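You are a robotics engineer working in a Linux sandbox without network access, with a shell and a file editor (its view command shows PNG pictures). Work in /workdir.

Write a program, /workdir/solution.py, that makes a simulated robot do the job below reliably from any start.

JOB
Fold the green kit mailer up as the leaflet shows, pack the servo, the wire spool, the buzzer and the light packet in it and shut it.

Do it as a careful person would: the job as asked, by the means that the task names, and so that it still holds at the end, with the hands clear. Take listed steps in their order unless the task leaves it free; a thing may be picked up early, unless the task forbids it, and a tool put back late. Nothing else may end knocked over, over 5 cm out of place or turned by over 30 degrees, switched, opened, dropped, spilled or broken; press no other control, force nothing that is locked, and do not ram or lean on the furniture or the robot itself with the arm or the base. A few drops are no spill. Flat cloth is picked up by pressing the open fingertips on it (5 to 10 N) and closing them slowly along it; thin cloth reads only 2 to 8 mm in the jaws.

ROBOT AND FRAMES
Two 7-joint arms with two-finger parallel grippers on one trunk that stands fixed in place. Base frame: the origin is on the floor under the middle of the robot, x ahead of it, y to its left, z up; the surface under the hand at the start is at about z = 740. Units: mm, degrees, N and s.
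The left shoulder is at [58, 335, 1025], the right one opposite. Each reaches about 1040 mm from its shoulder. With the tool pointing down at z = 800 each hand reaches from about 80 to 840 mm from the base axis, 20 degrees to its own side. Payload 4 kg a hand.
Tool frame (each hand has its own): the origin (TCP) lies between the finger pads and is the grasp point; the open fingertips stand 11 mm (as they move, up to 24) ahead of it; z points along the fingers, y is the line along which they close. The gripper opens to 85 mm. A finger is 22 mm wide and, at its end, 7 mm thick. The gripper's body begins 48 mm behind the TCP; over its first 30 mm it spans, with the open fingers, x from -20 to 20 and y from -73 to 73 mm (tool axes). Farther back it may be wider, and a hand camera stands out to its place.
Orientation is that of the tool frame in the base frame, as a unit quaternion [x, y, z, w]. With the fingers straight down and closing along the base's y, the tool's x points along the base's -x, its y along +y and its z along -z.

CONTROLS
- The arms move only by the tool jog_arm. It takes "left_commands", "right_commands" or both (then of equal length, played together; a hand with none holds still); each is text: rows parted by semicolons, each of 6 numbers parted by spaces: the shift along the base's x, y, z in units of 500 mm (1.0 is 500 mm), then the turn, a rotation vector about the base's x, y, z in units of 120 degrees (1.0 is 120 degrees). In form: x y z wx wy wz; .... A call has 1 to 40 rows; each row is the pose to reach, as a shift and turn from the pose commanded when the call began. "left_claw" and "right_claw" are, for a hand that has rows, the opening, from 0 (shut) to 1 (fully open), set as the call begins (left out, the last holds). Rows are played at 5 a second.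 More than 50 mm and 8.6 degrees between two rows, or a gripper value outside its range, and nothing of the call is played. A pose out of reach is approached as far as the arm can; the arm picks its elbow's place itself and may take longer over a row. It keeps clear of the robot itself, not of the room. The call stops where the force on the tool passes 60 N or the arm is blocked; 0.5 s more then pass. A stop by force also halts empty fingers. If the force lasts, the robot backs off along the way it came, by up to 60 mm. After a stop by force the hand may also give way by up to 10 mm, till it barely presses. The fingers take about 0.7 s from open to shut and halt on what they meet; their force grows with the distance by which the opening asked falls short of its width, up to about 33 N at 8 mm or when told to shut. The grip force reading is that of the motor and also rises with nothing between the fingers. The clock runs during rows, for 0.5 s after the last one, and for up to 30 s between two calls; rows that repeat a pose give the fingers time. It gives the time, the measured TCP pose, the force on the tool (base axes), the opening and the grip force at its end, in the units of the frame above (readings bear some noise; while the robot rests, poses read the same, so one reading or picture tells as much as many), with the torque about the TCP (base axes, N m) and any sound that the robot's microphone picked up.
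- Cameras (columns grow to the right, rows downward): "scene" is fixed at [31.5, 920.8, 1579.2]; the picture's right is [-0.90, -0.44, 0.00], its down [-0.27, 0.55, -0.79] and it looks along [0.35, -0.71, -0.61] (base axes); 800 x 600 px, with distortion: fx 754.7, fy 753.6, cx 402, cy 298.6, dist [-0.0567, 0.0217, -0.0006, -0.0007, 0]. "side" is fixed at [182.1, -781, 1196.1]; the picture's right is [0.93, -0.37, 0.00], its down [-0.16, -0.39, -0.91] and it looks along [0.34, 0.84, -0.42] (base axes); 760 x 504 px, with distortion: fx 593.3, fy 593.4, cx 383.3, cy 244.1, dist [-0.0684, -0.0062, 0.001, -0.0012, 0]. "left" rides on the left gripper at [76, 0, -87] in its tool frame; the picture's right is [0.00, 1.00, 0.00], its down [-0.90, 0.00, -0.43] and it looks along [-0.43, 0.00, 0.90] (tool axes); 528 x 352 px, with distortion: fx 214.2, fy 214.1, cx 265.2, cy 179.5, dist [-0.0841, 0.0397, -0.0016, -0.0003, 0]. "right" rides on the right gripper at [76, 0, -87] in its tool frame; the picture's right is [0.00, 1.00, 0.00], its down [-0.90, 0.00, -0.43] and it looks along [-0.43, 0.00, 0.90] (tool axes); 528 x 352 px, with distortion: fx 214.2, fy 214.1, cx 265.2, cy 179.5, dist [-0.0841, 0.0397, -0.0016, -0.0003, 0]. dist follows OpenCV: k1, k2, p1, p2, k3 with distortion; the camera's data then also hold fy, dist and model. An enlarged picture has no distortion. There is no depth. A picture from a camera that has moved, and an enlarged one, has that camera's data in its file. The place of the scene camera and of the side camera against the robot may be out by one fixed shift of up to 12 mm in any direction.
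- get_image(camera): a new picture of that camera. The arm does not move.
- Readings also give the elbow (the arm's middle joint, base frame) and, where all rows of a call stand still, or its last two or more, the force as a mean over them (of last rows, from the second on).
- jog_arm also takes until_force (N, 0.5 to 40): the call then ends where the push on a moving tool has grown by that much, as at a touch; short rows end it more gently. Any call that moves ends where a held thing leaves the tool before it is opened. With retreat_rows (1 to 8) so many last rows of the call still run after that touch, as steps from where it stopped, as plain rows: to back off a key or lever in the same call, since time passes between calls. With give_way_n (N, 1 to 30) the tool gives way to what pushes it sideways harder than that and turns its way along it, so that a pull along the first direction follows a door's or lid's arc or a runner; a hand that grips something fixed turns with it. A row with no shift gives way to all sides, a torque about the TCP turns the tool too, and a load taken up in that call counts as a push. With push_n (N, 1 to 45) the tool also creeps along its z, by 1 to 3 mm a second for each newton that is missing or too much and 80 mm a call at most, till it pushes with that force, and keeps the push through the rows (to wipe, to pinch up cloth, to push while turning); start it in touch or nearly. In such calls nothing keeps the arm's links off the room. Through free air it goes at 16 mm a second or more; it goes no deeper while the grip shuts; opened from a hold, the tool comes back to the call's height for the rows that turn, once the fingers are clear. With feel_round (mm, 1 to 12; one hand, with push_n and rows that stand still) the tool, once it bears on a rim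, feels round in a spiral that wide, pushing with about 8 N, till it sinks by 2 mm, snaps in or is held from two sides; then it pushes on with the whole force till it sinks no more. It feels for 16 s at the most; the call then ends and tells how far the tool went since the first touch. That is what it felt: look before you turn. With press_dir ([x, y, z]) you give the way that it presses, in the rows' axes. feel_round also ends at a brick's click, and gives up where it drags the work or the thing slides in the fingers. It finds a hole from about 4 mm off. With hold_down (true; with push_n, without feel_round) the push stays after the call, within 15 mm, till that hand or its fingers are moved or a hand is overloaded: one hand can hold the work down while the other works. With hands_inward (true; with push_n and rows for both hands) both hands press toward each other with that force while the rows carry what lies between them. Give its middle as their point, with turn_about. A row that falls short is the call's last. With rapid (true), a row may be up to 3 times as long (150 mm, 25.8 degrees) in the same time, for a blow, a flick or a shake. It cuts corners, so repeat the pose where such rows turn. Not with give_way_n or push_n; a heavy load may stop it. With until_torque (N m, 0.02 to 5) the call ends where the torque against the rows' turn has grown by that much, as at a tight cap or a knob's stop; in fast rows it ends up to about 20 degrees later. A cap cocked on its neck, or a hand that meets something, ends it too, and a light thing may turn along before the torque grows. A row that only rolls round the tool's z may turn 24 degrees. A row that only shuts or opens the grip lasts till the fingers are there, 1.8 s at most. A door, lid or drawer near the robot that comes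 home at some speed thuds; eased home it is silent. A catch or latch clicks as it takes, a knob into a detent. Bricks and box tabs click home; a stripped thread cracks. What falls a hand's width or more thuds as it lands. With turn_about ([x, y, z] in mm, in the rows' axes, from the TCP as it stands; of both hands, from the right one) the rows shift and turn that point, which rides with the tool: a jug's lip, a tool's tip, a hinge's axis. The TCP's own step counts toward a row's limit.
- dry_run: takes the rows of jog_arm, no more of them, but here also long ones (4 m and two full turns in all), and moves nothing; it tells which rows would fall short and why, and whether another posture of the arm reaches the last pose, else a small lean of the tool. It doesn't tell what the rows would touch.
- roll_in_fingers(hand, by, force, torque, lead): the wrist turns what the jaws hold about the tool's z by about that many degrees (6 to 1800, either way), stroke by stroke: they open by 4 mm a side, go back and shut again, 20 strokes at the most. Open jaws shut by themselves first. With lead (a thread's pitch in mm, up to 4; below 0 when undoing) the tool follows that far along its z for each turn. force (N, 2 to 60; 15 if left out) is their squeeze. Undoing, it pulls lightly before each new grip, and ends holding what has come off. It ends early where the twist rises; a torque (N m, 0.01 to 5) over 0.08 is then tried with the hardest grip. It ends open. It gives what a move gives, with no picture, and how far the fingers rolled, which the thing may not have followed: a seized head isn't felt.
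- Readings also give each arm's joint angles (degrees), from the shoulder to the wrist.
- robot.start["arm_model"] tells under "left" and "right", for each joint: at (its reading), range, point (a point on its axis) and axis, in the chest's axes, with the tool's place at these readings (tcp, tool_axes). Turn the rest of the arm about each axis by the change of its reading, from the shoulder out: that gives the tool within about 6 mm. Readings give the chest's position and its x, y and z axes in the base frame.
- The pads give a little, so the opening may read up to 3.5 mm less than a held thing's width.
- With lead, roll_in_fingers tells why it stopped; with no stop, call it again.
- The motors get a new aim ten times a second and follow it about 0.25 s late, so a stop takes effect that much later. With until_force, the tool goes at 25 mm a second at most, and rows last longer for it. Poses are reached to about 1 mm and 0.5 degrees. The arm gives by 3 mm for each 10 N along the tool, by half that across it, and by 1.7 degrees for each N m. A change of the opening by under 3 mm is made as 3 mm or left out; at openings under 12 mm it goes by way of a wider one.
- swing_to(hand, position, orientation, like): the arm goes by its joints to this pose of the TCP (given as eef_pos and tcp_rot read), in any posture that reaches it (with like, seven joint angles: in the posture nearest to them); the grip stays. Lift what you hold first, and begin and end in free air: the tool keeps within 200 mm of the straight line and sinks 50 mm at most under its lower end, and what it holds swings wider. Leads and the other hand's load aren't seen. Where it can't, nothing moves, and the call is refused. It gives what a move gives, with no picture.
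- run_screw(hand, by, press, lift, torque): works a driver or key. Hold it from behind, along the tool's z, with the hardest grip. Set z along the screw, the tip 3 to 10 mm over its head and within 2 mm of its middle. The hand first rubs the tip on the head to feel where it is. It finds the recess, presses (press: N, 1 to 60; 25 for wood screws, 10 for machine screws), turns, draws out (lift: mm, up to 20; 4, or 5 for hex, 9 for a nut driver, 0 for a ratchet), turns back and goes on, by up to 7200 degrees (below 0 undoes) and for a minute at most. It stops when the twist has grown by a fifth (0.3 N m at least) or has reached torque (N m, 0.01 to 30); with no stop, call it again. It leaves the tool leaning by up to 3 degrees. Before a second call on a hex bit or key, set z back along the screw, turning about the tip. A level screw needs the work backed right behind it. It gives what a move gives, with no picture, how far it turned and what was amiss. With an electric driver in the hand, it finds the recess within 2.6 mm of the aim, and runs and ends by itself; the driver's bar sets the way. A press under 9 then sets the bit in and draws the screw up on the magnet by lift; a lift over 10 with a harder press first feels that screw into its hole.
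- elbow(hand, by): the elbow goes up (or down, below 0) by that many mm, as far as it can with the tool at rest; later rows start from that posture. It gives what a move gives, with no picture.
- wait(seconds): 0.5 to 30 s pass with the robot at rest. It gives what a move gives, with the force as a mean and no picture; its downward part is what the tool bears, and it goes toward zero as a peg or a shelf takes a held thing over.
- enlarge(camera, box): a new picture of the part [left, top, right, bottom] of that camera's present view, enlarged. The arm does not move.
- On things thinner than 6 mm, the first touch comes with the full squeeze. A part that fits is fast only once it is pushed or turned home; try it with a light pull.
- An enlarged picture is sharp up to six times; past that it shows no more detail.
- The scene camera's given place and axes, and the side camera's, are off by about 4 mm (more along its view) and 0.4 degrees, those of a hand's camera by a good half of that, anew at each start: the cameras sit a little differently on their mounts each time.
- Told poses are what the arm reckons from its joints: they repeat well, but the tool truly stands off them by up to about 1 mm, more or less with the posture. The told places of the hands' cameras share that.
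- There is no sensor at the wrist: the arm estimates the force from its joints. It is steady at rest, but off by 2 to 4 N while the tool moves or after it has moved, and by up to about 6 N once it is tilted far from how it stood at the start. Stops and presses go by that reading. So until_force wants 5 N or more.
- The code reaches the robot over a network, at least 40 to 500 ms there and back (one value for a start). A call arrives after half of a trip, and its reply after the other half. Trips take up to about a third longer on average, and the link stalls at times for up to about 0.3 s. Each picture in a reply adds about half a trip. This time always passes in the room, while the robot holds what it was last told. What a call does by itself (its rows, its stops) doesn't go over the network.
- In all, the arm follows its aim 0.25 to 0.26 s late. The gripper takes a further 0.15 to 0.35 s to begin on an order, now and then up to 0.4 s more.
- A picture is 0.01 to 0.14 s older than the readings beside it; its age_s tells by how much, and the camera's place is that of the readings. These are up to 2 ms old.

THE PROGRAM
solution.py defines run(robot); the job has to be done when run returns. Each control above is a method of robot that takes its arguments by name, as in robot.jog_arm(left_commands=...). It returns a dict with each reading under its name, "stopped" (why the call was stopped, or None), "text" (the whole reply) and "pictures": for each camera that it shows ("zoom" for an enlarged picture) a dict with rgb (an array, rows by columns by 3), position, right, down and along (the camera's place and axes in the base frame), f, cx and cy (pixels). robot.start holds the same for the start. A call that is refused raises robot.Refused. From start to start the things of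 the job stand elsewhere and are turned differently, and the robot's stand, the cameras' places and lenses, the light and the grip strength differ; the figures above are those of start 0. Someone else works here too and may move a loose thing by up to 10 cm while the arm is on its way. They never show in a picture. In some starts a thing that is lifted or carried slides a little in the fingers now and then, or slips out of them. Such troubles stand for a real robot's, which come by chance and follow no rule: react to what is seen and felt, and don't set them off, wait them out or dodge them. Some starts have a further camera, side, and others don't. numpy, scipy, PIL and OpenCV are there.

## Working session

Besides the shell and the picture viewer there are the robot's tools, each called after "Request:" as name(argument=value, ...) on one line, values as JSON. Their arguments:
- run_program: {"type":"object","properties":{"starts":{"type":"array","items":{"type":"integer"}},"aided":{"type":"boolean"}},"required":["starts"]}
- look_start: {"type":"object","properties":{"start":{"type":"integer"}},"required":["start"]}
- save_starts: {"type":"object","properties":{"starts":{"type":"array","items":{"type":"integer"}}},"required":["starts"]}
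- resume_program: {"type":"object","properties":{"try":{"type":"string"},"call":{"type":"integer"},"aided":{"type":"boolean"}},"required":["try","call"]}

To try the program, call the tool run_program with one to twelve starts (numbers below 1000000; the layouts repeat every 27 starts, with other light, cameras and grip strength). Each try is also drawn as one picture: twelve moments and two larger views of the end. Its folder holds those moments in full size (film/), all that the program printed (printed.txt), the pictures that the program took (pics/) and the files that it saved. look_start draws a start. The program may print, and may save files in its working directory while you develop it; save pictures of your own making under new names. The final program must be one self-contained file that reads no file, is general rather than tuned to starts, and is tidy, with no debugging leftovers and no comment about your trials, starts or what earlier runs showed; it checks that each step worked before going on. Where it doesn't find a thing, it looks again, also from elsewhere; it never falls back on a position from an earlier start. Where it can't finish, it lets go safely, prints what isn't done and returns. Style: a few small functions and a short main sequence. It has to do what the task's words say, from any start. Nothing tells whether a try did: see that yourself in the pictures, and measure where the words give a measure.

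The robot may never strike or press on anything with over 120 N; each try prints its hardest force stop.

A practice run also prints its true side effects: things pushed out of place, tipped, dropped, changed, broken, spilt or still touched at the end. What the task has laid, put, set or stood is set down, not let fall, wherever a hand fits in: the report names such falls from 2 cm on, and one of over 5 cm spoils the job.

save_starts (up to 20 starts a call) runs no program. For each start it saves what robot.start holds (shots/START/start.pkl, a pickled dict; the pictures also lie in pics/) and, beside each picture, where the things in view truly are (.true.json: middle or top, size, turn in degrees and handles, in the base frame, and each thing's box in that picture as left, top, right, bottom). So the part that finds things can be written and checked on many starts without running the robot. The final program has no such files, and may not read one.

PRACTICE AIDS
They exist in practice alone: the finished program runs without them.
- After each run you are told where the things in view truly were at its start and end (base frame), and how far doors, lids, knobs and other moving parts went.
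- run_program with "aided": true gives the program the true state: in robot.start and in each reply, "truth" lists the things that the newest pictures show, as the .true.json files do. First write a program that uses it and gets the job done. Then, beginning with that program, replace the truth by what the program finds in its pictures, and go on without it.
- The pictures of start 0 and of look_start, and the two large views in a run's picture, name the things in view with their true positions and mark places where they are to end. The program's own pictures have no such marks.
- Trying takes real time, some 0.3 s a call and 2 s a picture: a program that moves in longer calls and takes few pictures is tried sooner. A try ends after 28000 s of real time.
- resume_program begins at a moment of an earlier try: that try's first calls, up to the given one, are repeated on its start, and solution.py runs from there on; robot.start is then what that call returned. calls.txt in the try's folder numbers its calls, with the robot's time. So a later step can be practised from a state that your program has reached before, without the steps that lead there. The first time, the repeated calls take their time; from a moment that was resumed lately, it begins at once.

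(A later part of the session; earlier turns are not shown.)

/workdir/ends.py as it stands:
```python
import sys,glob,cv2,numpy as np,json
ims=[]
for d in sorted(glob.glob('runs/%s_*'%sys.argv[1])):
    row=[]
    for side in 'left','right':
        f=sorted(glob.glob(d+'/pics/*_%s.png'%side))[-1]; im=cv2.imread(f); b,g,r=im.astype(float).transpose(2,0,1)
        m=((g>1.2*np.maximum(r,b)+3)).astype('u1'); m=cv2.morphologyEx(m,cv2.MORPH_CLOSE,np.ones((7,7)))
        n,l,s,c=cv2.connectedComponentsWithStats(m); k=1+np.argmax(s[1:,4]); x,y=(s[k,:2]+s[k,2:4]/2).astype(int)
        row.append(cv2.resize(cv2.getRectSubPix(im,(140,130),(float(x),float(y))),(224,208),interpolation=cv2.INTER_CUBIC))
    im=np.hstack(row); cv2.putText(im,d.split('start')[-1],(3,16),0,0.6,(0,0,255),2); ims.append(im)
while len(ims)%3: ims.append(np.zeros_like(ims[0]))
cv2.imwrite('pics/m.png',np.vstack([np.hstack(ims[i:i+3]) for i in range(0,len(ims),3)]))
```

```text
truly, at the end (base frame, mm): green kit mailer middle [449.0, -10.0, 741.0], turned -89.0 degrees; servo middle [478.0, -43.0, 752.0], turned 93.0 degrees; green kit mailer inside top [453.0, -10.0, 743.0], turned -89.0 degrees; wire spool middle [477.0, 20.0, 753.0], turned 148.0 degrees; buzzer middle [425.0, 36.0, 751.0], turned 151.0 degrees; light packet middle [426.0, -32.0, 752.0], turned 89.0 degrees; green kit mailer right wall top middle [450.0, -105.0, 805.0], turned to 85.7 degrees (shut 90.0, open 0.0); green kit mailer left wall top middle [448.0, 86.0, 804.0], turned to 94.7 degrees (shut 90.0, open 0.0); green kit mailer left outer wall middle [448.0, 89.0, 773.0], turned to 89.6 degrees (shut 90.0, open 0.0); green kit mailer right outer wall middle [450.0, -108.0, 773.0], turned to 89.6 degrees (shut 90.0, open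 0.0); green kit mailer left front ear middle [416.0, 85.0, 772.0], turned to 89.5 degrees (shut 90.0, open 0.0); green kit mailer right inner wall middle [450.0, -101.0, 774.0], turned to 93.7 degrees (shut 90.0, open 0.0); green kit mailer right front ear middle [418.0, -105.0, 772.0], turned to 89.5 degrees (shut 90.0, open 0.0); green kit mailer left inner wall middle [448.0, 82.0, 773.0], turned to 84.7 degrees (shut 90.0, open 0.0); green kit mailer right lid wing middle [451.0, -96.0, 779.0], turned to 90.5 degrees (shut 90.0, open 0.0); green kit mailer left lid wing middle [449.0, 77.0, 779.0], turned to 91.3 degrees (shut 90.0, open 0.0)
truly, parts that move: green kit mailer right inner wall turns from 90 (shut) to 0 (open) degrees: 0 at the start, 0 to 109.2 on the way, 93.7 at the end; green kit mailer right wall top turns from 90 (shut) to 0 (open) degrees: 0 at the start, -0.3 to 90.8 on the way, 85.7 at the end; green kit mailer right back ear turns from 90 (shut) to 0 (open) degrees: 0 at the start, -70.8 to 142 on the way, 89.5 at the end; green kit mailer right outer wall turns from 90 (shut) to 0 (open) degrees: -0 at the start, -0.1 to 90.4 on the way, 89.6 at the end; green kit mailer left back ear turns from 90 (shut) to 0 (open) degrees: 0 at the start, -70.8 to 146.4 on the way, 89.5 at the end; green kit mailer left lid wing turns from 90 (shut) to 0 (open) degrees: 0 at the start, 0 to 158.4 on the way, 91.3 at the end; green kit mailer left inner wall turns from 90 (shut) to 0 (open) degrees: 0 at the start, 0 to 99.9 on the way, 84.7 at the end; green kit mailer left wall top turns from 90 (shut) to 0 (open) degrees: 0 at the start, -0.5 to 99 on the way, 94.7 at the end
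The mailer is folded, packed and shut.

start 20040: the program ran to its end; ended at 973 s after 376 calls; force stops 0; side effects: none; picture: runs/072_start20040/film.png
truly, at the start (base frame, mm): green kit mailer middle [449.0, 9.0, 741.0], turned -116.0 degrees; servo middle [594.0, 271.0, 749.0], turned -177.0 degrees; green kit mailer inside top [453.0, 8.0, 743.0], turned -116.0 degrees; wire spool middle [617.0, 391.0, 750.0], turned 46.0 degrees; buzzer middle [610.0, -266.0, 748.0], turned 90.0 degrees; light packet middle [374.0, -277.0, 749.0], turned -44.0 degrees; green kit mailer left inner wall middle [536.0, 188.0, 741.0], turned to 0.0 degrees (shut 90.0, open 0.0); green kit mailer left wall top middle [522.0, 158.0, 741.0], turned to 0.0 degrees (shut 90.0, open 0.0); green kit mailer left front ear middle [424.0, 155.0, 741.0], turned to -0.0 degrees (shut 90.0, open 0.0); green kit mailer left outer wall middle [506.0, 126.0, 741.0], turned to -0.0 degrees (shut 90.0, open 0.0); green kit mailer right back ear middle [475.0, -136.0, 741.0], turned to 0.0 degrees (shut 90.0, open 0.0); green kit mailer right wall top middle [377.0, -139.0, 741.0], turned to 0.0 degrees (shut 90.0, open 0.0); green kit mailer right outer wall middle [393.0, -108.0, 741.0], turned to -0.0 degrees (shut 90.0, open 0.0); green kit mailer right inner wall middle [362.0, -170.0, 741.0], turned to 0.0 degrees (shut 90.0, open 0.0); green kit mailer left back ear middle [580.0, 79.0, 741.0], turned to 0.0 degrees (shut 90.0, open 0.0); green kit mailer right lid wing middle [558.0, -166.0, 741.0], turned to 0.0 degrees (shut 90.0, open 0.0)
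truly, at the end (base frame, mm): green kit mailer middle [449.0, -8.0, 741.0], turned -91.0 degrees; servo middle [478.0, -41.0, 752.0], turned 91.0 degrees; green kit mailer inside top [453.0, -8.0, 743.0], turned -91.0 degrees; wire spool middle [477.0, 21.0, 753.0], turned 45.0 degrees; buzzer middle [426.0, 39.0, 751.0], turned 90.0 degrees; light packet middle [424.0, -30.0, 752.0], turned 88.0 degrees; green kit mailer right wall top middle [448.0, -103.0, 805.0], turned to 88.0 degrees (shut 90.0, open 0.0); green kit mailer left wall top middle [450.0, 87.0, 804.0], turned to 94.3 degrees (shut 90.0, open 0.0); green kit mailer right outer wall middle [448.0, -106.0, 773.0], turned to 89.6 degrees (shut 90.0, open 0.0); green kit mailer left outer wall middle [450.0, 91.0, 773.0], turned to 89.6 degrees (shut 90.0, open 0.0); green kit mailer right inner wall middle [448.0, -99.0, 774.0], turned to 91.3 degrees (shut 90.0, open 0.0); green kit mailer left front ear middle [418.0, 88.0, 772.0], turned to 89.5 degrees (shut 90.0, open 0.0); green kit mailer right front ear middle [416.0, -103.0, 772.0], turned to 89.5 degrees (shut 90.0, open 0.0); green kit mailer right lid wing middle [449.0, -94.0, 779.0], turned to 93.1 degrees (shut 90.0, open 0.0); green kit mailer right back ear middle [479.0, -103.0, 771.0], turned to 89.5 degrees (shut 90.0, open 0.0); green kit mailer left inner wall middle [450.0, 83.0, 773.0], turned to 85.0 degrees (shut 90.0, open 0.0)
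truly, parts that move: green kit mailer left inner wall turns from 90 (shut) to 0 (open) degrees: 0 at the start, 0 to 100 on the way, 85 at the end; green kit mailer left wall top turns from 90 (shut) to 0 (open) degrees: 0 at the start, -0.5 to 99 on the way, 94.3 at the end; green kit mailer left front ear turns from 90 (shut) to 0 (open) degrees: -0 at the start, -52.7 to 142.2 on the way, 89.5 at the end; green kit mailer left outer wall turns from 90 (shut) to 0 (open) degrees: -0 at the start, -0.1 to 90.4 on the way, 89.6 at the end; green kit mailer right back ear turns from 90 (shut) to 0 (open) degrees: 0 at the start, -68.5 to 143.7 on the way, 89.5 at the end; green kit mailer right wall top turns from 90 (shut) to 0 (open) degrees: 0 at the start, -0.4 to 91.3 on the way, 88 at the end; green kit mailer right outer wall turns from 90 (shut) to 0 (open) degrees: -0 at the start, -0.1 to 90.4 on the way, 89.6 at the end; green kit mailer right inner wall turns from 90 (shut) to 0 (open) degrees: 0 at the start, 0 to 110.2 on the way, 91.3 at the end
The mailer is folded, packed and shut.

start 20041: the program ran to its end; ended at 926 s after 412 calls; force stops 0; side effects: none; picture: runs/072_start20041/film.png
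truly, at the start (base frame, mm): green kit mailer middle [362.0, 75.0, 741.0], turned -94.0 degrees; servo middle [482.0, 383.0, 749.0], turned -99.0 degrees; green kit mailer inside top [366.0, 74.0, 743.0], turned -94.0 degrees; wire spool middle [525.0, 263.0, 750.0], turned 125.0 degrees; buzzer middle [394.0, -276.0, 748.0], turned -99.0 degrees; light packet middle [525.0, -252.0, 749.0], turned 5.0 degrees; green kit mailer right lid wing middle [529.0, -46.0, 741.0], turned to 0.0 degrees (shut 90.0, open 0.0); green kit mailer right back ear middle [441.0, -51.0, 741.0], turned to 0.0 degrees (shut 90.0, open 0.0); green kit mailer left inner wall middle [374.0, 273.0, 741.0], turned to 0.0 degrees (shut 90.0, open 0.0); green kit mailer left back ear middle [456.0, 189.0, 741.0], turned to 0.0 degrees (shut 90.0, open 0.0); green kit mailer left wall top middle [372.0, 239.0, 741.0], turned to 0.0 degrees (shut 90.0, open 0.0); green kit mailer right inner wall middle [349.0, -124.0, 741.0], turned to 0.0 degrees (shut 90.0, open 0.0); green kit mailer left lid wing middle [543.0, 174.0, 741.0], turned to 0.0 degrees (shut 90.0, open 0.0); green kit mailer right wall top middle [351.0, -90.0, 741.0], turned to 0.0 degrees (shut 90.0, open 0.0); green kit mailer right outer wall middle [354.0, -55.0, 741.0], turned to -0.0 degrees (shut 90.0, open 0.0); green kit mailer left outer wall middle [370.0, 204.0, 741.0], turned to -0.0 degrees (shut 90.0, open 0.0)
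truly, at the end (base frame, mm): green kit mailer middle [452.0, -12.0, 741.0], turned -89.0 degrees; servo middle [480.0, -45.0, 752.0], turned -87.0 degrees; green kit mailer inside top [456.0, -12.0, 743.0], turned -89.0 degrees; wire spool middle [478.0, 18.0, 753.0], turned 126.0 degrees; buzzer middle [429.0, 36.0, 751.0], turned -100.0 degrees; light packet middle [429.0, -34.0, 752.0], turned 89.0 degrees; green kit mailer left wall top middle [450.0, 84.0, 804.0], turned to 94.7 degrees (shut 90.0, open 0.0); green kit mailer right wall top middle [453.0, -107.0, 805.0], turned to 87.7 degrees (shut 90.0, open 0.0); green kit mailer left outer wall middle [450.0, 87.0, 773.0], turned to 89.6 degrees (shut 90.0, open 0.0); green kit mailer right outer wall middle [453.0, -110.0, 773.0], turned to 89.6 degrees (shut 90.0, open 0.0); green kit mailer left front ear middle [418.0, 83.0, 772.0], turned to 89.5 degrees (shut 90.0, open 0.0); green kit mailer left lid wing middle [451.0, 75.0, 779.0], turned to 90.8 degrees (shut 90.0, open 0.0); green kit mailer left inner wall middle [450.0, 80.0, 773.0], turned to 84.7 degrees (shut 90.0, open 0.0); green kit mailer right inner wall middle [453.0, -103.0, 774.0], turned to 91.6 degrees (shut 90.0, open 0.0); green kit mailer right front ear middle [421.0, -107.0, 772.0], turned to 89.5 degrees (shut 90.0, open 0.0); green kit mailer left back ear middle [481.0, 84.0, 771.0], turned to 89.5 degrees (shut 90.0, open 0.0)
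truly, parts that move: green kit mailer right lid wing turns from 90 (shut) to 0 (open) degrees: 0 at the start, -0.2 to 158.2 on the way, 90.7 at the end; green kit mailer right back ear turns from 90 (shut) to 0 (open) degrees: 0 at the start, -66.9 to 140.9 on the way, 89.5 at the end; green kit mailer left inner wall turns from 90 (shut) to 0 (open) degrees: 0 at the start, 0 to 99.6 on the way, 84.7 at the end; green kit mailer left back ear turns from 90 (shut) to 0 (open) degrees: 0 at the start, -66.9 to 143.4 on the way, 89.5 at the end; green kit mailer left wall top turns from 90 (shut) to 0 (open) degrees: 0 at the start, -0.6 to 98.8 on the way, 94.7 at the end; green kit mailer right inner wall turns from 90 (shut) to 0 (open) degrees: 0 at the start, 0 to 110.3 on the way, 91.6 at the end; green kit mailer left lid wing turns from 90 (shut) to 0 (open) degrees: 0 at the start, 0 to 157.8 on the way, 90.8 at the end; green kit mailer right wall top turns from 90 (shut) to 0 (open) degrees: 0 at the start, -0.4 to 88.6 on the way, 87.7 at the end
Trouble: the servo slipped
The mailer is folded, packed and shut.

start 20042: the program ran to its end; ended at 995 s after 429 calls; force stops 0; side effects: none; picture: runs/072_start20042/film.png
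truly, at the start (base frame, mm): green kit mailer middle [405.0, -1.0, 741.0], turned -67.0 degrees; servo middle [439.0, 254.0, 749.0], turned -139.0 degrees; green kit mailer inside top [409.0, 1.0, 743.0], turned -67.0 degrees; wire spool middle [591.0, 285.0, 750.0], turned -120.0 degrees; buzzer middle [670.0, -338.0, 748.0], turned -159.0 degrees; light packet middle [618.0, -181.0, 749.0], turned -6.0 degrees; green kit mailer right inner wall middle [483.0, -184.0, 741.0], turned to 0.0 degrees (shut 90.0, open 0.0); green kit mailer right wall top middle [470.0, -152.0, 741.0], turned to 0.0 degrees (shut 90.0, open 0.0); green kit mailer right outer wall middle [456.0, -120.0, 741.0], turned to -0.0 degrees (shut 90.0, open 0.0); green kit mailer right back ear middle [532.0, -77.0, 741.0], turned to 0.0 degrees (shut 90.0, open 0.0); green kit mailer right front ear middle [372.0, -145.0, 741.0], turned to -0.0 degrees (shut 90.0, open 0.0); green kit mailer right lid wing middle [609.0, -34.0, 741.0], turned to 0.0 degrees (shut 90.0, open 0.0); green kit mailer left back ear middle [438.0, 144.0, 741.0], turned to 0.0 degrees (shut 90.0, open 0.0); green kit mailer left outer wall middle [354.0, 119.0, 741.0], turned to -0.0 degrees (shut 90.0, open 0.0); green kit mailer left lid wing middle [523.0, 169.0, 741.0], turned to 0.0 degrees (shut 90.0, open 0.0); green kit mailer left wall top middle [340.0, 151.0, 741.0], turned to 0.0 degrees (shut 90.0, open 0.0)
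truly, at the end (base frame, mm): green kit mailer middle [448.0, -11.0, 741.0], turned -90.0 degrees; servo middle [478.0, -45.0, 752.0], turned 91.0 degrees; green kit mailer inside top [452.0, -11.0, 743.0], turned -90.0 degrees; wire spool middle [478.0, 18.0, 753.0], turned -118.0 degrees; buzzer middle [426.0, 35.0, 751.0], turned -151.0 degrees; light packet middle [423.0, -33.0, 752.0], turned 89.0 degrees; green kit mailer left wall top middle [447.0, 84.0, 804.0], turned to 92.4 degrees (shut 90.0, open 0.0); green kit mailer right wall top middle [448.0, -106.0, 805.0], turned to 86.7 degrees (shut 90.0, open 0.0); green kit mailer left outer wall middle [447.0, 88.0, 773.0], turned to 89.6 degrees (shut 90.0, open 0.0); green kit mailer right outer wall middle [448.0, -109.0, 773.0], turned to 89.6 degrees (shut 90.0, open 0.0); green kit mailer left front ear middle [416.0, 84.0, 772.0], turned to 89.5 degrees (shut 90.0, open 0.0); green kit mailer right front ear middle [416.0, -106.0, 772.0], turned to 89.5 degrees (shut 90.0, open 0.0); green kit mailer right inner wall middle [448.0, -102.0, 774.0], turned to 92.6 degrees (shut 90.0, open 0.0); green kit mailer left inner wall middle [447.0, 81.0, 773.0], turned to 86.9 degrees (shut 90.0, open 0.0); green kit mailer left lid wing middle [448.0, 76.0, 779.0], turned to 91.7 degrees (shut 90.0, open 0.0); green kit mailer right lid wing middle [449.0, -97.0, 779.0], turned to 92.5 degrees (shut 90.0, open 0.0)
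truly, parts that move: green kit mailer right inner wall turns from 90 (shut) to 0 (open) degrees: 0 at the start, 0 to 110.6 on the way, 92.6 at the end; green kit mailer right wall top turns from 90 (shut) to 0 (open) degrees: 0 at the start, -0.3 to 90.5 on the way, 86.7 at the end; green kit mailer right outer wall turns from 90 (shut) to 0 (open) degrees: -0 at the start, -0.1 to 90.4 on the way, 89.6 at the end; green kit mailer right back ear turns from 90 (shut) to 0 (open) degrees: 0 at the start, -69.3 to 141.4 on the way, 89.5 at the end; green kit mailer right front ear turns from 90 (shut) to 0 (open) degrees: -0 at the start, -56.7 to 144.4 on the way, 89.5 at the end; green kit mailer right lid wing turns from 90 (shut) to 0 (open) degrees: 0 at the start, -0.1 to 159.5 on the way, 92.5 at the end; green kit mailer left back ear turns from 90 (shut) to 0 (open) degrees: 0 at the start, -69.3 to 146.7 on the way, 90.1 at the end; green kit mailer left outer wall turns from 90 (shut) to 0 (open) degrees: -0 at the start, -0.1 to 90.4 on the way, 89.6 at the end
Trouble: a panel could not be lifted off the table
Trouble: the buzzer slipped
The mailer is folded, packed and shut.

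start 20043: the program ran to its end; ended at 1024 s after 454 calls; force stops 0; side effects: none; picture: runs/072_start20043/film.png
truly, at the start (base frame, mm): green kit mailer middle [452.0, -45.0, 741.0], turned -65.0 degrees; servo middle [556.0, 279.0, 749.0], turned -121.0 degrees; green kit mailer inside top [456.0, -44.0, 743.0], turned -65.0 degrees; wire spool middle [466.0, 256.0, 750.0], turned 56.0 degrees; buzzer middle [662.0, -185.0, 748.0], turned 149.0 degrees; light packet middle [395.0, -298.0, 749.0], turned 77.0 degrees; green kit mailer right inner wall middle [536.0, -226.0, 741.0], turned to 0.0 degrees (shut 90.0, open 0.0); green kit mailer right wall top middle [522.0, -195.0, 741.0], turned to 0.0 degrees (shut 90.0, open 0.0); green kit mailer right outer wall middle [507.0, -163.0, 741.0], turned to -0.0 degrees (shut 90.0, open 0.0); green kit mailer right front ear middle [424.0, -191.0, 741.0], turned to -0.0 degrees (shut 90.0, open 0.0); green kit mailer left lid wing middle [564.0, 128.0, 741.0], turned to 0.0 degrees (shut 90.0, open 0.0); green kit mailer left back ear middle [480.0, 100.0, 741.0], turned to 0.0 degrees (shut 90.0, open 0.0); green kit mailer right back ear middle [581.0, -118.0, 741.0], turned to 0.0 degrees (shut 90.0, open 0.0); green kit mailer left inner wall middle [368.0, 135.0, 741.0], turned to 0.0 degrees (shut 90.0, open 0.0); green kit mailer left wall top middle [383.0, 104.0, 741.0], turned to 0.0 degrees (shut 90.0, open 0.0); green kit mailer left outer wall middle [397.0, 72.0, 741.0], turned to -0.0 degrees (shut 90.0, open 0.0)
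truly, at the end (base frame, mm): green kit mailer middle [449.0, -9.0, 741.0], turned -90.0 degrees; servo middle [476.0, -44.0, 752.0], turned -92.0 degrees; green kit mailer inside top [453.0, -9.0, 743.0], turned -90.0 degrees; wire spool middle [476.0, 20.0, 753.0], turned 56.0 degrees; buzzer middle [427.0, 37.0, 751.0], turned 151.0 degrees; light packet middle [424.0, -31.0, 752.0], turned 89.0 degrees; green kit mailer right wall top middle [449.0, -105.0, 805.0], turned to 81.8 degrees (shut 90.0, open 0.0); green kit mailer left wall top middle [449.0, 86.0, 804.0], turned to 93.9 degrees (shut 90.0, open 0.0); green kit mailer right outer wall middle [449.0, -108.0, 773.0], turned to 89.6 degrees (shut 90.0, open 0.0); green kit mailer left outer wall middle [449.0, 89.0, 773.0], turned to 89.6 degrees (shut 90.0, open 0.0); green kit mailer right inner wall middle [449.0, -101.0, 774.0], turned to 97.5 degrees (shut 90.0, open 0.0); green kit mailer right front ear middle [418.0, -105.0, 772.0], turned to 89.5 degrees (shut 90.0, open 0.0); green kit mailer left front ear middle [417.0, 86.0, 772.0], turned to 89.5 degrees (shut 90.0, open 0.0); green kit mailer right lid wing middle [450.0, -95.0, 779.0], turned to 92.8 degrees (shut 90.0, open 0.0); green kit mailer right back ear middle [480.0, -104.0, 771.0], turned to 89.5 degrees (shut 90.0, open 0.0); green kit mailer left inner wall middle [449.0, 82.0, 773.0], turned to 85.5 degrees (shut 90.0, open 0.0)
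truly, parts that move: green kit mailer right inner wall turns from 90 (shut) to 0 (open) degrees: 0 at the start, 0 to 111.1 on the way, 97.5 at the end; green kit mailer right wall top turns from 90 (shut) to 0 (open) degrees: 0 at the start, -0.2 to 87.3 on the way, 81.8 at the end; green kit mailer right outer wall turns from 90 (shut) to 0 (open) degrees: -0 at the start, -0.1 to 90.4 on the way, 89.6 at the end; green kit mailer right front ear turns from 90 (shut) to 0 (open) degrees: -0 at the start, -52.3 to 143.7 on the way, 89.5 at the end; green kit mailer left lid wing turns from 90 (shut) to 0 (open) degrees: 0 at the start, 0 to 158.3 on the way, 91.4 at the end; green kit mailer left back ear turns from 90 (shut) to 0 (open) degrees: 0 at the start, -69.2 to 144.2 on the way, 90 at the end; green kit mailer right back ear turns from 90 (shut) to 0 (open) degrees: 0 at the start, -69.2 to 142.1 on the way, 89.5 at the end; green kit mailer left inner wall turns from 90 (shut) to 0 (open) degrees: 0 at the start, 0 to 110.2 on the way, 85.5 at the end
Trouble: a panel could not be lifted off the table
Trouble: the servo has moved
The mailer is folded, packed and shut.

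start 20044: the program ran to its end; ended at 872 s after 390 calls; force stops 0; side effects: none; picture: runs/072_start20044/film.png
truly, at the start (base frame, mm): green kit mailer middle [435.0, 109.0, 741.0], turned -83.0 degrees; servo middle [545.0, 367.0, 749.0], turned -69.0 degrees; green kit mailer inside top [439.0, 109.0, 743.0], turned -83.0 degrees; wire spool middle [637.0, 439.0, 750.0], turned 120.0 degrees; buzzer middle [600.0, -153.0, 748.0], turned 13.0 degrees; light packet middle [700.0, -192.0, 749.0], turned -94.0 degrees; green kit mailer right inner wall middle [458.0, -89.0, 741.0], turned to 0.0 degrees (shut 90.0, open 0.0); green kit mailer right wall top middle [454.0, -55.0, 741.0], turned to 0.0 degrees (shut 90.0, open 0.0); green kit mailer right back ear middle [534.0, 0.0, 741.0], turned to 0.0 degrees (shut 90.0, open 0.0); green kit mailer right outer wall middle [450.0, -20.0, 741.0], turned to -0.0 degrees (shut 90.0, open 0.0); green kit mailer left back ear middle [507.0, 238.0, 741.0], turned to 0.0 degrees (shut 90.0, open 0.0); green kit mailer left wall top middle [416.0, 273.0, 741.0], turned to 0.0 degrees (shut 90.0, open 0.0); green kit mailer left outer wall middle [420.0, 238.0, 741.0], turned to -0.0 degrees (shut 90.0, open 0.0); green kit mailer left inner wall middle [412.0, 307.0, 741.0], turned to 0.0 degrees (shut 90.0, open 0.0); green kit mailer right lid wing middle [621.0, 20.0, 741.0], turned to 0.0 degrees (shut 90.0, open 0.0); green kit mailer left lid wing middle [596.0, 239.0, 741.0], turned to 0.0 degrees (shut 90.0, open 0.0)
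truly, at the end (base frame, mm): green kit mailer middle [450.0, -7.0, 741.0], turned -90.0 degrees; servo middle [477.0, -41.0, 752.0], turned -92.0 degrees; green kit mailer inside top [454.0, -7.0, 743.0], turned -90.0 degrees; wire spool middle [478.0, 23.0, 753.0], turned 118.0 degrees; buzzer middle [427.0, 40.0, 751.0], turned 17.0 degrees; light packet middle [424.0, -29.0, 752.0], turned -90.0 degrees; green kit mailer left wall top middle [449.0, 88.0, 804.0], turned to 92.4 degrees (shut 90.0, open 0.0); green kit mailer right wall top middle [451.0, -103.0, 805.0], turned to 85.7 degrees (shut 90.0, open 0.0); green kit mailer left outer wall middle [449.0, 91.0, 773.0], turned to 89.6 degrees (shut 90.0, open 0.0); green kit mailer right outer wall middle [451.0, -106.0, 773.0], turned to 89.6 degrees (shut 90.0, open 0.0); green kit mailer left front ear middle [417.0, 87.0, 772.0], turned to 89.5 degrees (shut 90.0, open 0.0); green kit mailer left lid wing middle [450.0, 79.0, 779.0], turned to 90.4 degrees (shut 90.0, open 0.0); green kit mailer left inner wall middle [449.0, 84.0, 773.0], turned to 87.0 degrees (shut 90.0, open 0.0); green kit mailer right front ear middle [419.0, -103.0, 772.0], turned to 89.5 degrees (shut 90.0, open 0.0); green kit mailer right inner wall middle [451.0, -99.0, 774.0], turned to 93.6 degrees (shut 90.0, open 0.0); green kit mailer right lid wing middle [451.0, -94.0, 779.0], turned to 91.2 degrees (shut 90.0, open 0.0)
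truly, parts that move: green kit mailer right inner wall turns from 90 (shut) to 0 (open) degrees: 0 at the start, 0 to 110.1 on the way, 93.6 at the end; green kit mailer right wall top turns from 90 (shut) to 0 (open) degrees: 0 at the start, -0.3 to 90.1 on the way, 85.7 at the end; green kit mailer right back ear turns from 90 (shut) to 0 (open) degrees: 0 at the start, -73 to 142.1 on the way, 89.5 at the end; green kit mailer right outer wall turns from 90 (shut) to 0 (open) degrees: -0 at the start, -0.1 to 90.4 on the way, 89.6 at the end; green kit mailer left back ear turns from 90 (shut) to 0 (open) degrees: 0 at the start, -73 to 145.2 on the way, 90.1 at the end; green kit mailer left wall top turns from 90 (shut) to 0 (open) degrees: 0 at the start, -0.7 to 98.6 on the way, 92.4 at the end; green kit mailer left outer wall turns from 90 (shut) to 0 (open) degrees: -0 at the start, -0.1 to 90.4 on the way, 89.6 at the end; green kit mailer left inner wall turns from 90 (shut) to 0 (open) degrees: 0 at the start, 0 to 111 on the way, 87 at the end
Trouble: the buzzer has moved
The mailer is folded, packed and shut.

start 20045: the program ran to its end; ended at 966 s after 353 calls; force stops 0; side effects: none; picture: runs/072_start20045/film.png
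truly, at the start (base frame, mm): green kit mailer middle [489.0, 33.0, 741.0], turned -101.0 degrees; servo middle [632.0, 261.0, 749.0], turned -104.0 degrees; green kit mailer inside top [493.0, 33.0, 743.0], turned -101.0 degrees; wire spool middle [445.0, 339.0, 750.0], turned -16.0 degrees; buzzer middle [656.0, -347.0, 748.0], turned -4.0 degrees; light packet middle [583.0, -242.0, 749.0], turned -9.0 degrees; green kit mailer right inner wall middle [453.0, -162.0, 741.0], turned to 0.0 degrees (shut 90.0, open 0.0); green kit mailer right wall top middle [459.0, -129.0, 741.0], turned to 0.0 degrees (shut 90.0, open 0.0); green kit mailer right back ear middle [553.0, -100.0, 741.0], turned to 0.0 degrees (shut 90.0, open 0.0); green kit mailer right outer wall middle [466.0, -94.0, 741.0], turned to -0.0 degrees (shut 90.0, open 0.0); green kit mailer left inner wall middle [526.0, 229.0, 741.0], turned to 0.0 degrees (shut 90.0, open 0.0); green kit mailer left wall top middle [520.0, 195.0, 741.0], turned to 0.0 degrees (shut 90.0, open 0.0); green kit mailer right lid wing middle [641.0, -107.0, 741.0], turned to 0.0 degrees (shut 90.0, open 0.0); green kit mailer left outer wall middle [513.0, 161.0, 741.0], turned to -0.0 degrees (shut 90.0, open 0.0); green kit mailer left front ear middle [426.0, 167.0, 741.0], turned to -0.0 degrees (shut 90.0, open 0.0); green kit mailer right front ear middle [382.0, -69.0, 741.0], turned to -0.0 degrees (shut 90.0, open 0.0)
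truly, at the end (base frame, mm): green kit mailer middle [451.0, -8.0, 741.0], turned -91.0 degrees; servo middle [477.0, -42.0, 752.0], turned -93.0 degrees; green kit mailer inside top [455.0, -9.0, 743.0], turned -91.0 degrees; wire spool middle [478.0, 22.0, 753.0], turned -17.0 degrees; buzzer middle [430.0, 38.0, 751.0], turned -6.0 degrees; light packet middle [426.0, -30.0, 752.0], turned 88.0 degrees; green kit mailer right wall top middle [449.0, -104.0, 805.0], turned to 86.4 degrees (shut 90.0, open 0.0); green kit mailer left wall top middle [453.0, 87.0, 804.0], turned to 94.6 degrees (shut 90.0, open 0.0); green kit mailer left outer wall middle [453.0, 90.0, 773.0], turned to 89.6 degrees (shut 90.0, open 0.0); green kit mailer right outer wall middle [449.0, -107.0, 773.0], turned to 89.6 degrees (shut 90.0, open 0.0); green kit mailer left front ear middle [421.0, 87.0, 772.0], turned to 89.5 degrees (shut 90.0, open 0.0); green kit mailer right inner wall middle [449.0, -100.0, 774.0], turned to 92.9 degrees (shut 90.0, open 0.0); green kit mailer left inner wall middle [453.0, 83.0, 773.0], turned to 84.8 degrees (shut 90.0, open 0.0); green kit mailer right front ear middle [417.0, -103.0, 772.0], turned to 89.5 degrees (shut 90.0, open 0.0); green kit mailer left lid wing middle [453.0, 78.0, 779.0], turned to 91.5 degrees (shut 90.0, open 0.0); green kit mailer right back ear middle [480.0, -104.0, 771.0], turned to 89.5 degrees (shut 90.0, open 0.0)
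truly, parts that move: green kit mailer right inner wall turns from 90 (shut) to 0 (open) degrees: 0 at the start, 0 to 110.4 on the way, 92.9 at the end; green kit mailer right wall top turns from 90 (shut) to 0 (open) degrees: 0 at the start, -0.4 to 92.4 on the way, 86.4 at the end; green kit mailer right back ear turns from 90 (shut) to 0 (open) degrees: 0 at the start, -68.7 to 143.7 on the way, 89.5 at the end; green kit mailer right outer wall turns from 90 (shut) to 0 (open) degrees: -0 at the start, -0.1 to 90.4 on the way, 89.6 at the end; green kit mailer left inner wall turns from 90 (shut) to 0 (open) degrees: 0 at the start, 0 to 102.2 on the way, 84.8 at the end; green kit mailer left wall top turns from 90 (shut) to 0 (open) degrees: 0 at the start, -0.6 to 98.8 on the way, 94.6 at the end; green kit mailer right lid wing turns from 90 (shut) to 0 (open) degrees: 0 at the start, -0.6 to 160.3 on the way, 93.6 at the end; green kit mailer left outer wall turns from 90 (shut) to 0 (open) degrees: -0 at the start, -0.1 to 90.4 on the way, 89.6 at the end
The mailer is folded, packed and shut.

start 20046: the program ran to its end; ended at 874 s after 376 calls; force stops 0; side effects: none; picture: runs/072_start20046/film.png
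truly, at the start (base frame, mm): green kit mailer middle [398.0, 58.0, 741.0], turned -103.0 degrees; servo middle [615.0, 233.0, 749.0], turned 99.0 degrees; green kit mailer inside top [402.0, 57.0, 743.0], turned -103.0 degrees; wire spool middle [707.0, 226.0, 750.0], turned -161.0 degrees; buzzer middle [545.0, -271.0, 748.0], turned -15.0 degrees; light packet middle [433.0, -435.0, 749.0], turned 167.0 degrees; green kit mailer left back ear middle [508.0, 157.0, 741.0], turned to 0.0 degrees (shut 90.0, open 0.0); green kit mailer left wall top middle [434.0, 219.0, 741.0], turned to 0.0 degrees (shut 90.0, open 0.0); green kit mailer left outer wall middle [426.0, 185.0, 741.0], turned to -0.0 degrees (shut 90.0, open 0.0); green kit mailer left inner wall middle [441.0, 253.0, 741.0], turned to 0.0 degrees (shut 90.0, open 0.0); green kit mailer left lid wing middle [592.0, 128.0, 741.0], turned to 0.0 degrees (shut 90.0, open 0.0); green kit mailer right lid wing middle [545.0, -87.0, 741.0], turned to 0.0 degrees (shut 90.0, open 0.0); green kit mailer right back ear middle [456.0, -78.0, 741.0], turned to 0.0 degrees (shut 90.0, open 0.0); green kit mailer back wall middle [484.0, 39.0, 741.0], turned to -0.0 degrees (shut 90.0, open 0.0); green kit mailer left front ear middle [339.0, 194.0, 741.0], turned to -0.0 degrees (shut 90.0, open 0.0); green kit mailer lid middle [568.0, 20.0, 741.0], turned to -0.0 degrees (shut 90.0, open 0.0)
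truly, at the end (base frame, mm): green kit mailer middle [448.0, -9.0, 741.0], turned -89.0 degrees; servo middle [479.0, -43.0, 752.0], turned 92.0 degrees; green kit mailer inside top [452.0, -9.0, 743.0], turned -89.0 degrees; wire spool middle [475.0, 20.0, 753.0], turned -160.0 degrees; buzzer middle [424.0, 37.0, 751.0], turned -10.0 degrees; light packet middle [425.0, -31.0, 752.0], turned -90.0 degrees; green kit mailer right wall top middle [449.0, -104.0, 805.0], turned to 86.1 degrees (shut 90.0, open 0.0); green kit mailer left wall top middle [447.0, 86.0, 804.0], turned to 91.1 degrees (shut 90.0, open 0.0); green kit mailer right outer wall middle [449.0, -108.0, 773.0], turned to 89.6 degrees (shut 90.0, open 0.0); green kit mailer left outer wall middle [447.0, 89.0, 773.0], turned to 89.6 degrees (shut 90.0, open 0.0); green kit mailer right inner wall middle [449.0, -101.0, 774.0], turned to 93.2 degrees (shut 90.0, open 0.0); green kit mailer right front ear middle [417.0, -105.0, 772.0], turned to 89.5 degrees (shut 90.0, open 0.0); green kit mailer left front ear middle [415.0, 85.0, 772.0], turned to 89.5 degrees (shut 90.0, open 0.0); green kit mailer right lid wing middle [450.0, -95.0, 779.0], turned to 92.3 degrees (shut 90.0, open 0.0); green kit mailer right back ear middle [480.0, -104.0, 771.0], turned to 89.5 degrees (shut 90.0, open 0.0); green kit mailer left inner wall middle [447.0, 82.0, 773.0], turned to 88.3 degrees (shut 90.0, open 0.0)
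truly, parts that move: green kit mailer left back ear turns from 90 (shut) to 0 (open) degrees: 0 at the start, -70.6 to 144.2 on the way, 90.1 at the end; green kit mailer left wall top turns from 90 (shut) to 0 (open) degrees: 0 at the start, -0.6 to 98.4 on the way, 91.1 at the end; green kit mailer left outer wall turns from 90 (shut) to 0 (open) degrees: -0 at the start, -0.1 to 90.4 on the way, 89.6 at the end; green kit mailer left inner wall turns from 90 (shut) to 0 (open) degrees: 0 at the start, 0 to 107.9 on the way, 88.3 at the end; green kit mailer left lid wing turns from 90 (shut) to 0 (open) degrees: 0 at the start, 0 to 158.5 on the way, 91.7 at the end; green kit mailer right lid wing turns from 90 (shut) to 0 (open) degrees: 0 at the start, 0 to 159.9 on the way, 92.3 at the end; green kit mailer right back ear turns from 90 (shut) to 0 (open) degrees: 0 at the start, -70.6 to 144 on the way, 89.5 at the end; green kit mailer back wall turns from 90 (shut) to 0 (open) degrees: -0 at the start, -0 to 160.1 on the way, 91.1 at the end
The mailer is folded, packed and shut.

start 20047: the program ran to its end; ended at 1011 s after 389 calls; force stops 0; side effects: none; picture: runs/072_start20047/film.png
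truly, at the start (base frame, mm): green kit mailer middle [397.0, 135.0, 741.0], turned -55.0 degrees; servo middle [500.0, 413.0, 749.0], turned -111.0 degrees; green kit mailer inside top [400.0, 137.0, 743.0], turned -55.0 degrees; wire spool middle [376.0, 378.0, 750.0], turned 20.0 degrees; buzzer middle [496.0, -224.0, 748.0], turned -34.0 degrees; light packet middle [552.0, -137.0, 749.0], turned -62.0 degrees; green kit mailer right inner wall middle [512.0, -28.0, 741.0], turned to 0.0 degrees (shut 90.0, open 0.0); green kit mailer right wall top middle [492.0, 0.0, 741.0], turned to 0.0 degrees (shut 90.0, open 0.0); green kit mailer right front ear middle [395.0, -13.0, 741.0], turned to -0.0 degrees (shut 90.0, open 0.0); green kit mailer right outer wall middle [472.0, 29.0, 741.0], turned to -0.0 degrees (shut 90.0, open 0.0); green kit mailer left lid wing middle [476.0, 326.0, 741.0], turned to 0.0 degrees (shut 90.0, open 0.0); green kit mailer right back ear middle [537.0, 87.0, 741.0], turned to 0.0 degrees (shut 90.0, open 0.0); green kit mailer left back ear middle [398.0, 283.0, 741.0], turned to 0.0 degrees (shut 90.0, open 0.0); green kit mailer front wall middle [325.0, 84.0, 741.0], turned to 0.0 degrees (shut 90.0, open 0.0); green kit mailer tuck flap middle [607.0, 283.0, 741.0], turned to -0.0 degrees (shut 90.0, open 0.0); green kit mailer lid middle [539.0, 236.0, 741.0], turned to -0.0 degrees (shut 90.0, open 0.0)
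truly, at the end (base frame, mm): green kit mailer middle [451.0, -8.0, 741.0], turned -90.0 degrees; servo middle [478.0, -43.0, 752.0], turned -89.0 degrees; green kit mailer inside top [455.0, -8.0, 743.0], turned -90.0 degrees; wire spool middle [480.0, 21.0, 753.0], turned -69.0 degrees; buzzer middle [428.0, 38.0, 751.0], turned -31.0 degrees; light packet middle [427.0, -30.0, 752.0], turned -91.0 degrees; green kit mailer right wall top middle [452.0, -103.0, 805.0], turned to 89.7 degrees (shut 90.0, open 0.0); green kit mailer left wall top middle [451.0, 87.0, 804.0], turned to 93.0 degrees (shut 90.0, open 0.0); green kit mailer right outer wall middle [452.0, -106.0, 773.0], turned to 89.6 degrees (shut 90.0, open 0.0); green kit mailer left outer wall middle [451.0, 91.0, 773.0], turned to 89.6 degrees (shut 90.0, open 0.0); green kit mailer left front ear middle [419.0, 87.0, 772.0], turned to 89.5 degrees (shut 90.0, open 0.0); green kit mailer right front ear middle [420.0, -103.0, 772.0], turned to 89.5 degrees (shut 90.0, open 0.0); green kit mailer right inner wall middle [452.0, -99.0, 774.0], turned to 89.7 degrees (shut 90.0, open 0.0); green kit mailer left inner wall middle [451.0, 84.0, 773.0], turned to 86.3 degrees (shut 90.0, open 0.0); green kit mailer right lid wing middle [453.0, -94.0, 779.0], turned to 93.0 degrees (shut 90.0, open 0.0); green kit mailer left lid wing middle [452.0, 78.0, 779.0], turned to 92.0 degrees (shut 90.0, open 0.0)
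truly, parts that move: green kit mailer right inner wall turns from 90 (shut) to 0 (open) degrees: 0 at the start, 0 to 110.9 on the way, 89.7 at the end; green kit mailer right wall top turns from 90 (shut) to 0 (open) degrees: 0 at the start, -0.2 to 93.4 on the way, 89.7 at the end; green kit mailer right front ear turns from 90 (shut) to 0 (open) degrees: -0 at the start, -54.9 to 143.9 on the way, 89.5 at the end; green kit mailer right outer wall turns from 90 (shut) to 0 (open) degrees: -0 at the start, -0.1 to 90.4 on the way, 89.6 at the end; green kit mailer left lid wing turns from 90 (shut) to 0 (open) degrees: 0 at the start, 0 to 157.4 on the way, 92 at the end; green kit mailer right back ear turns from 90 (shut) to 0 (open) degrees: 0 at the start, -67.9 to 145.4 on the way, 89.5 at the end; green kit mailer left back ear turns from 90 (shut) to 0 (open) degrees: 0 at the start, -67.9 to 145.6 on the way, 90 at the end; green kit mailer front wall turns from 90 (shut) to 0 (open) degrees: 0 at the start, 0 to 153.9 on the way, 89.2 at the end
Trouble: the light packet has moved
The mailer is folded, packed and shut.

start 20048: the program ran to its end; ended at 870 s after 393 calls; force stops 0; side effects: none; picture: runs/072_start20048/film.png
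truly, at the start (base frame, mm): green kit mailer middle [409.0, -39.0, 741.0], turned -70.0 degrees; servo middle [549.0, 329.0, 749.0], turned 139.0 degrees; green kit mailer inside top [412.0, -38.0, 743.0], turned -70.0 degrees; wire spool middle [484.0, 199.0, 750.0], turned 64.0 degrees; buzzer middle [595.0, -292.0, 748.0], turned -168.0 degrees; light packet middle [345.0, -289.0, 749.0], turned 68.0 degrees; green kit mailer left lid wing middle [534.0, 125.0, 741.0], turned to 0.0 degrees (shut 90.0, open 0.0); green kit mailer right inner wall middle [478.0, -226.0, 741.0], turned to 0.0 degrees (shut 90.0, open 0.0); green kit mailer left back ear middle [448.0, 103.0, 741.0], turned to 0.0 degrees (shut 90.0, open 0.0); green kit mailer right wall top middle [466.0, -194.0, 741.0], turned to 0.0 degrees (shut 90.0, open 0.0); green kit mailer right outer wall middle [454.0, -161.0, 741.0], turned to -0.0 degrees (shut 90.0, open 0.0); green kit mailer right front ear middle [369.0, -182.0, 741.0], turned to -0.0 degrees (shut 90.0, open 0.0); green kit mailer left inner wall middle [340.0, 148.0, 741.0], turned to 0.0 degrees (shut 90.0, open 0.0); green kit mailer left wall top middle [352.0, 115.0, 741.0], turned to 0.0 degrees (shut 90.0, open 0.0); green kit mailer left outer wall middle [364.0, 83.0, 741.0], turned to -0.0 degrees (shut 90.0, open 0.0); green kit mailer right back ear middle [532.0, -122.0, 741.0], turned to 0.0 degrees (shut 90.0, open 0.0)
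truly, at the end (base frame, mm): green kit mailer middle [450.0, -8.0, 741.0], turned -89.0 degrees; servo middle [479.0, -40.0, 752.0], turned 93.0 degrees; green kit mailer inside top [454.0, -8.0, 743.0], turned -89.0 degrees; wire spool middle [477.0, 22.0, 753.0], turned 64.0 degrees; buzzer middle [428.0, 38.0, 751.0], turned -171.0 degrees; light packet middle [426.0, -30.0, 752.0], turned 90.0 degrees; green kit mailer right wall top middle [451.0, -103.0, 805.0], turned to 85.5 degrees (shut 90.0, open 0.0); green kit mailer left wall top middle [449.0, 87.0, 804.0], turned to 94.5 degrees (shut 90.0, open 0.0); green kit mailer right outer wall middle [451.0, -106.0, 773.0], turned to 89.6 degrees (shut 90.0, open 0.0); green kit mailer left outer wall middle [449.0, 91.0, 773.0], turned to 89.6 degrees (shut 90.0, open 0.0); green kit mailer right inner wall middle [451.0, -99.0, 774.0], turned to 93.8 degrees (shut 90.0, open 0.0); green kit mailer right front ear middle [419.0, -103.0, 772.0], turned to 89.5 degrees (shut 90.0, open 0.0); green kit mailer right lid wing middle [452.0, -95.0, 779.0], turned to 91.0 degrees (shut 90.0, open 0.0); green kit mailer left front ear middle [417.0, 87.0, 772.0], turned to 89.5 degrees (shut 90.0, open 0.0); green kit mailer right back ear middle [482.0, -103.0, 771.0], turned to 89.5 degrees (shut 90.0, open 0.0); green kit mailer left inner wall middle [449.0, 83.0, 773.0], turned to 84.8 degrees (shut 90.0, open 0.0)
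truly, parts that move: green kit mailer left lid wing turns from 90 (shut) to 0 (open) degrees: 0 at the start, 0 to 158.5 on the way, 91.8 at the end; green kit mailer right inner wall turns from 90 (shut) to 0 (open) degrees: 0 at the start, 0 to 110.3 on the way, 93.8 at the end; green kit mailer left back ear turns from 90 (shut) to 0 (open) degrees: 0 at the start, -69.5 to 144.1 on the way, 89.5 at the end; green kit mailer right wall top turns from 90 (shut) to 0 (open) degrees: 0 at the start, -0.3 to 85.8 on the way, 85.5 at the end; green kit mailer right outer wall turns from 90 (shut) to 0 (open) degrees: -0 at the start, -0.1 to 90.4 on the way, 89.6 at the end; green kit mailer right front ear turns from 90 (shut) to 0 (open) degrees: -0 at the start, -49.5 to 143.4 on the way, 89.5 at the end; green kit mailer left inner wall turns from 90 (shut) to 0 (open) degrees: 0 at the start, 0 to 103.5 on the way, 84.8 at the end; green kit mailer left wall top turns from 90 (shut) to 0 (open) degrees: 0 at the start, -0.5 to 98.6 on the way, 94.5 at the end
The mailer is folded, packed and shut.
```

```bash
cd /workdir && cmp solution.py old/final_v4.py && echo same && python3 ends.py 072 && wc -l solution.py && grep -nE "open\(|truth|pickle|imwrite|start [0-9]|trial" solution.py | head
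```

```text
same
1419 solution.py
405:            def merit(trial):
406:                return sum(view.agreement(trial) for view in views) - 1.5 * abs(trial[key] - start[key])
424:        def misses(trial):
425:            points = edge_points(trial)[:, 0]
426:            return np.concatenate([((view.project(points[which], trial) - found) * normals).sum(1)
```

View /workdir/pics/m.png

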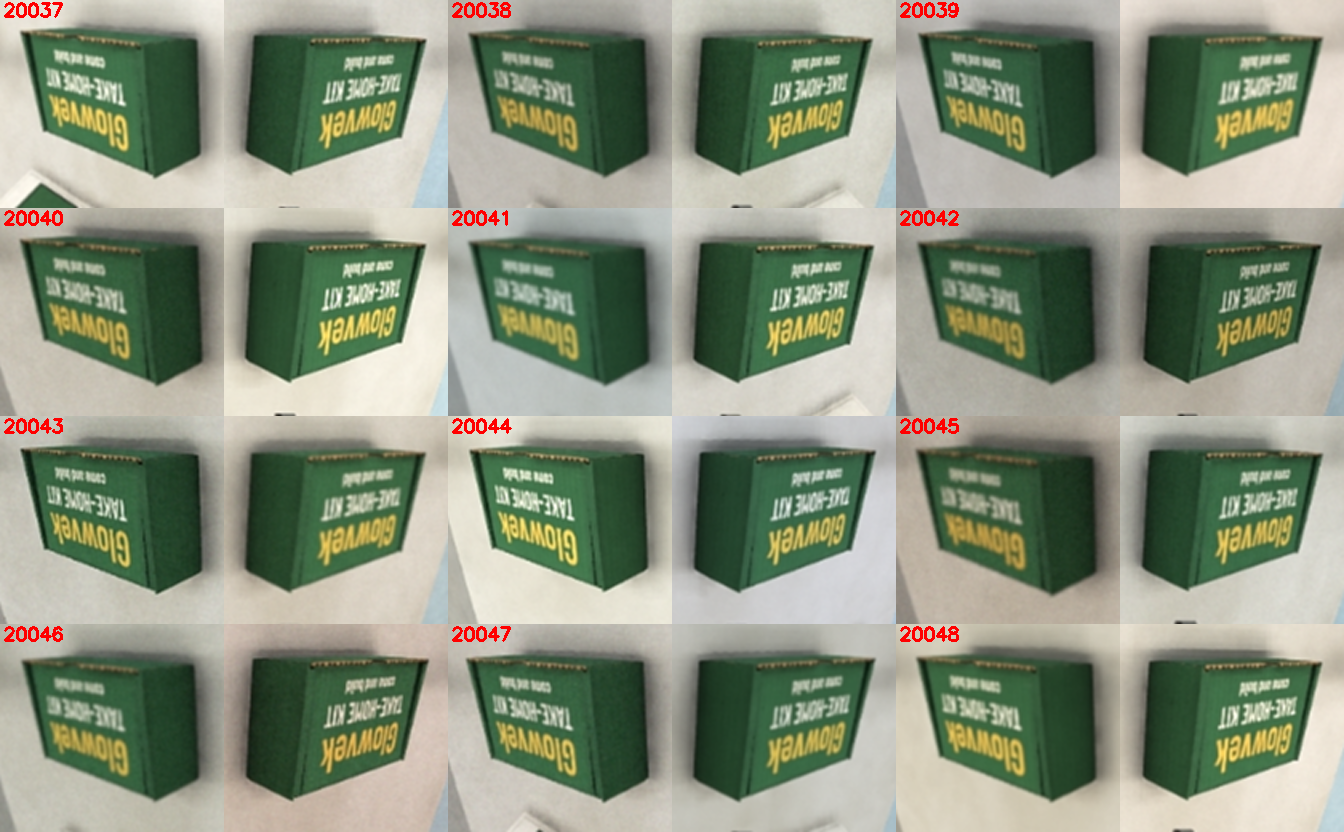

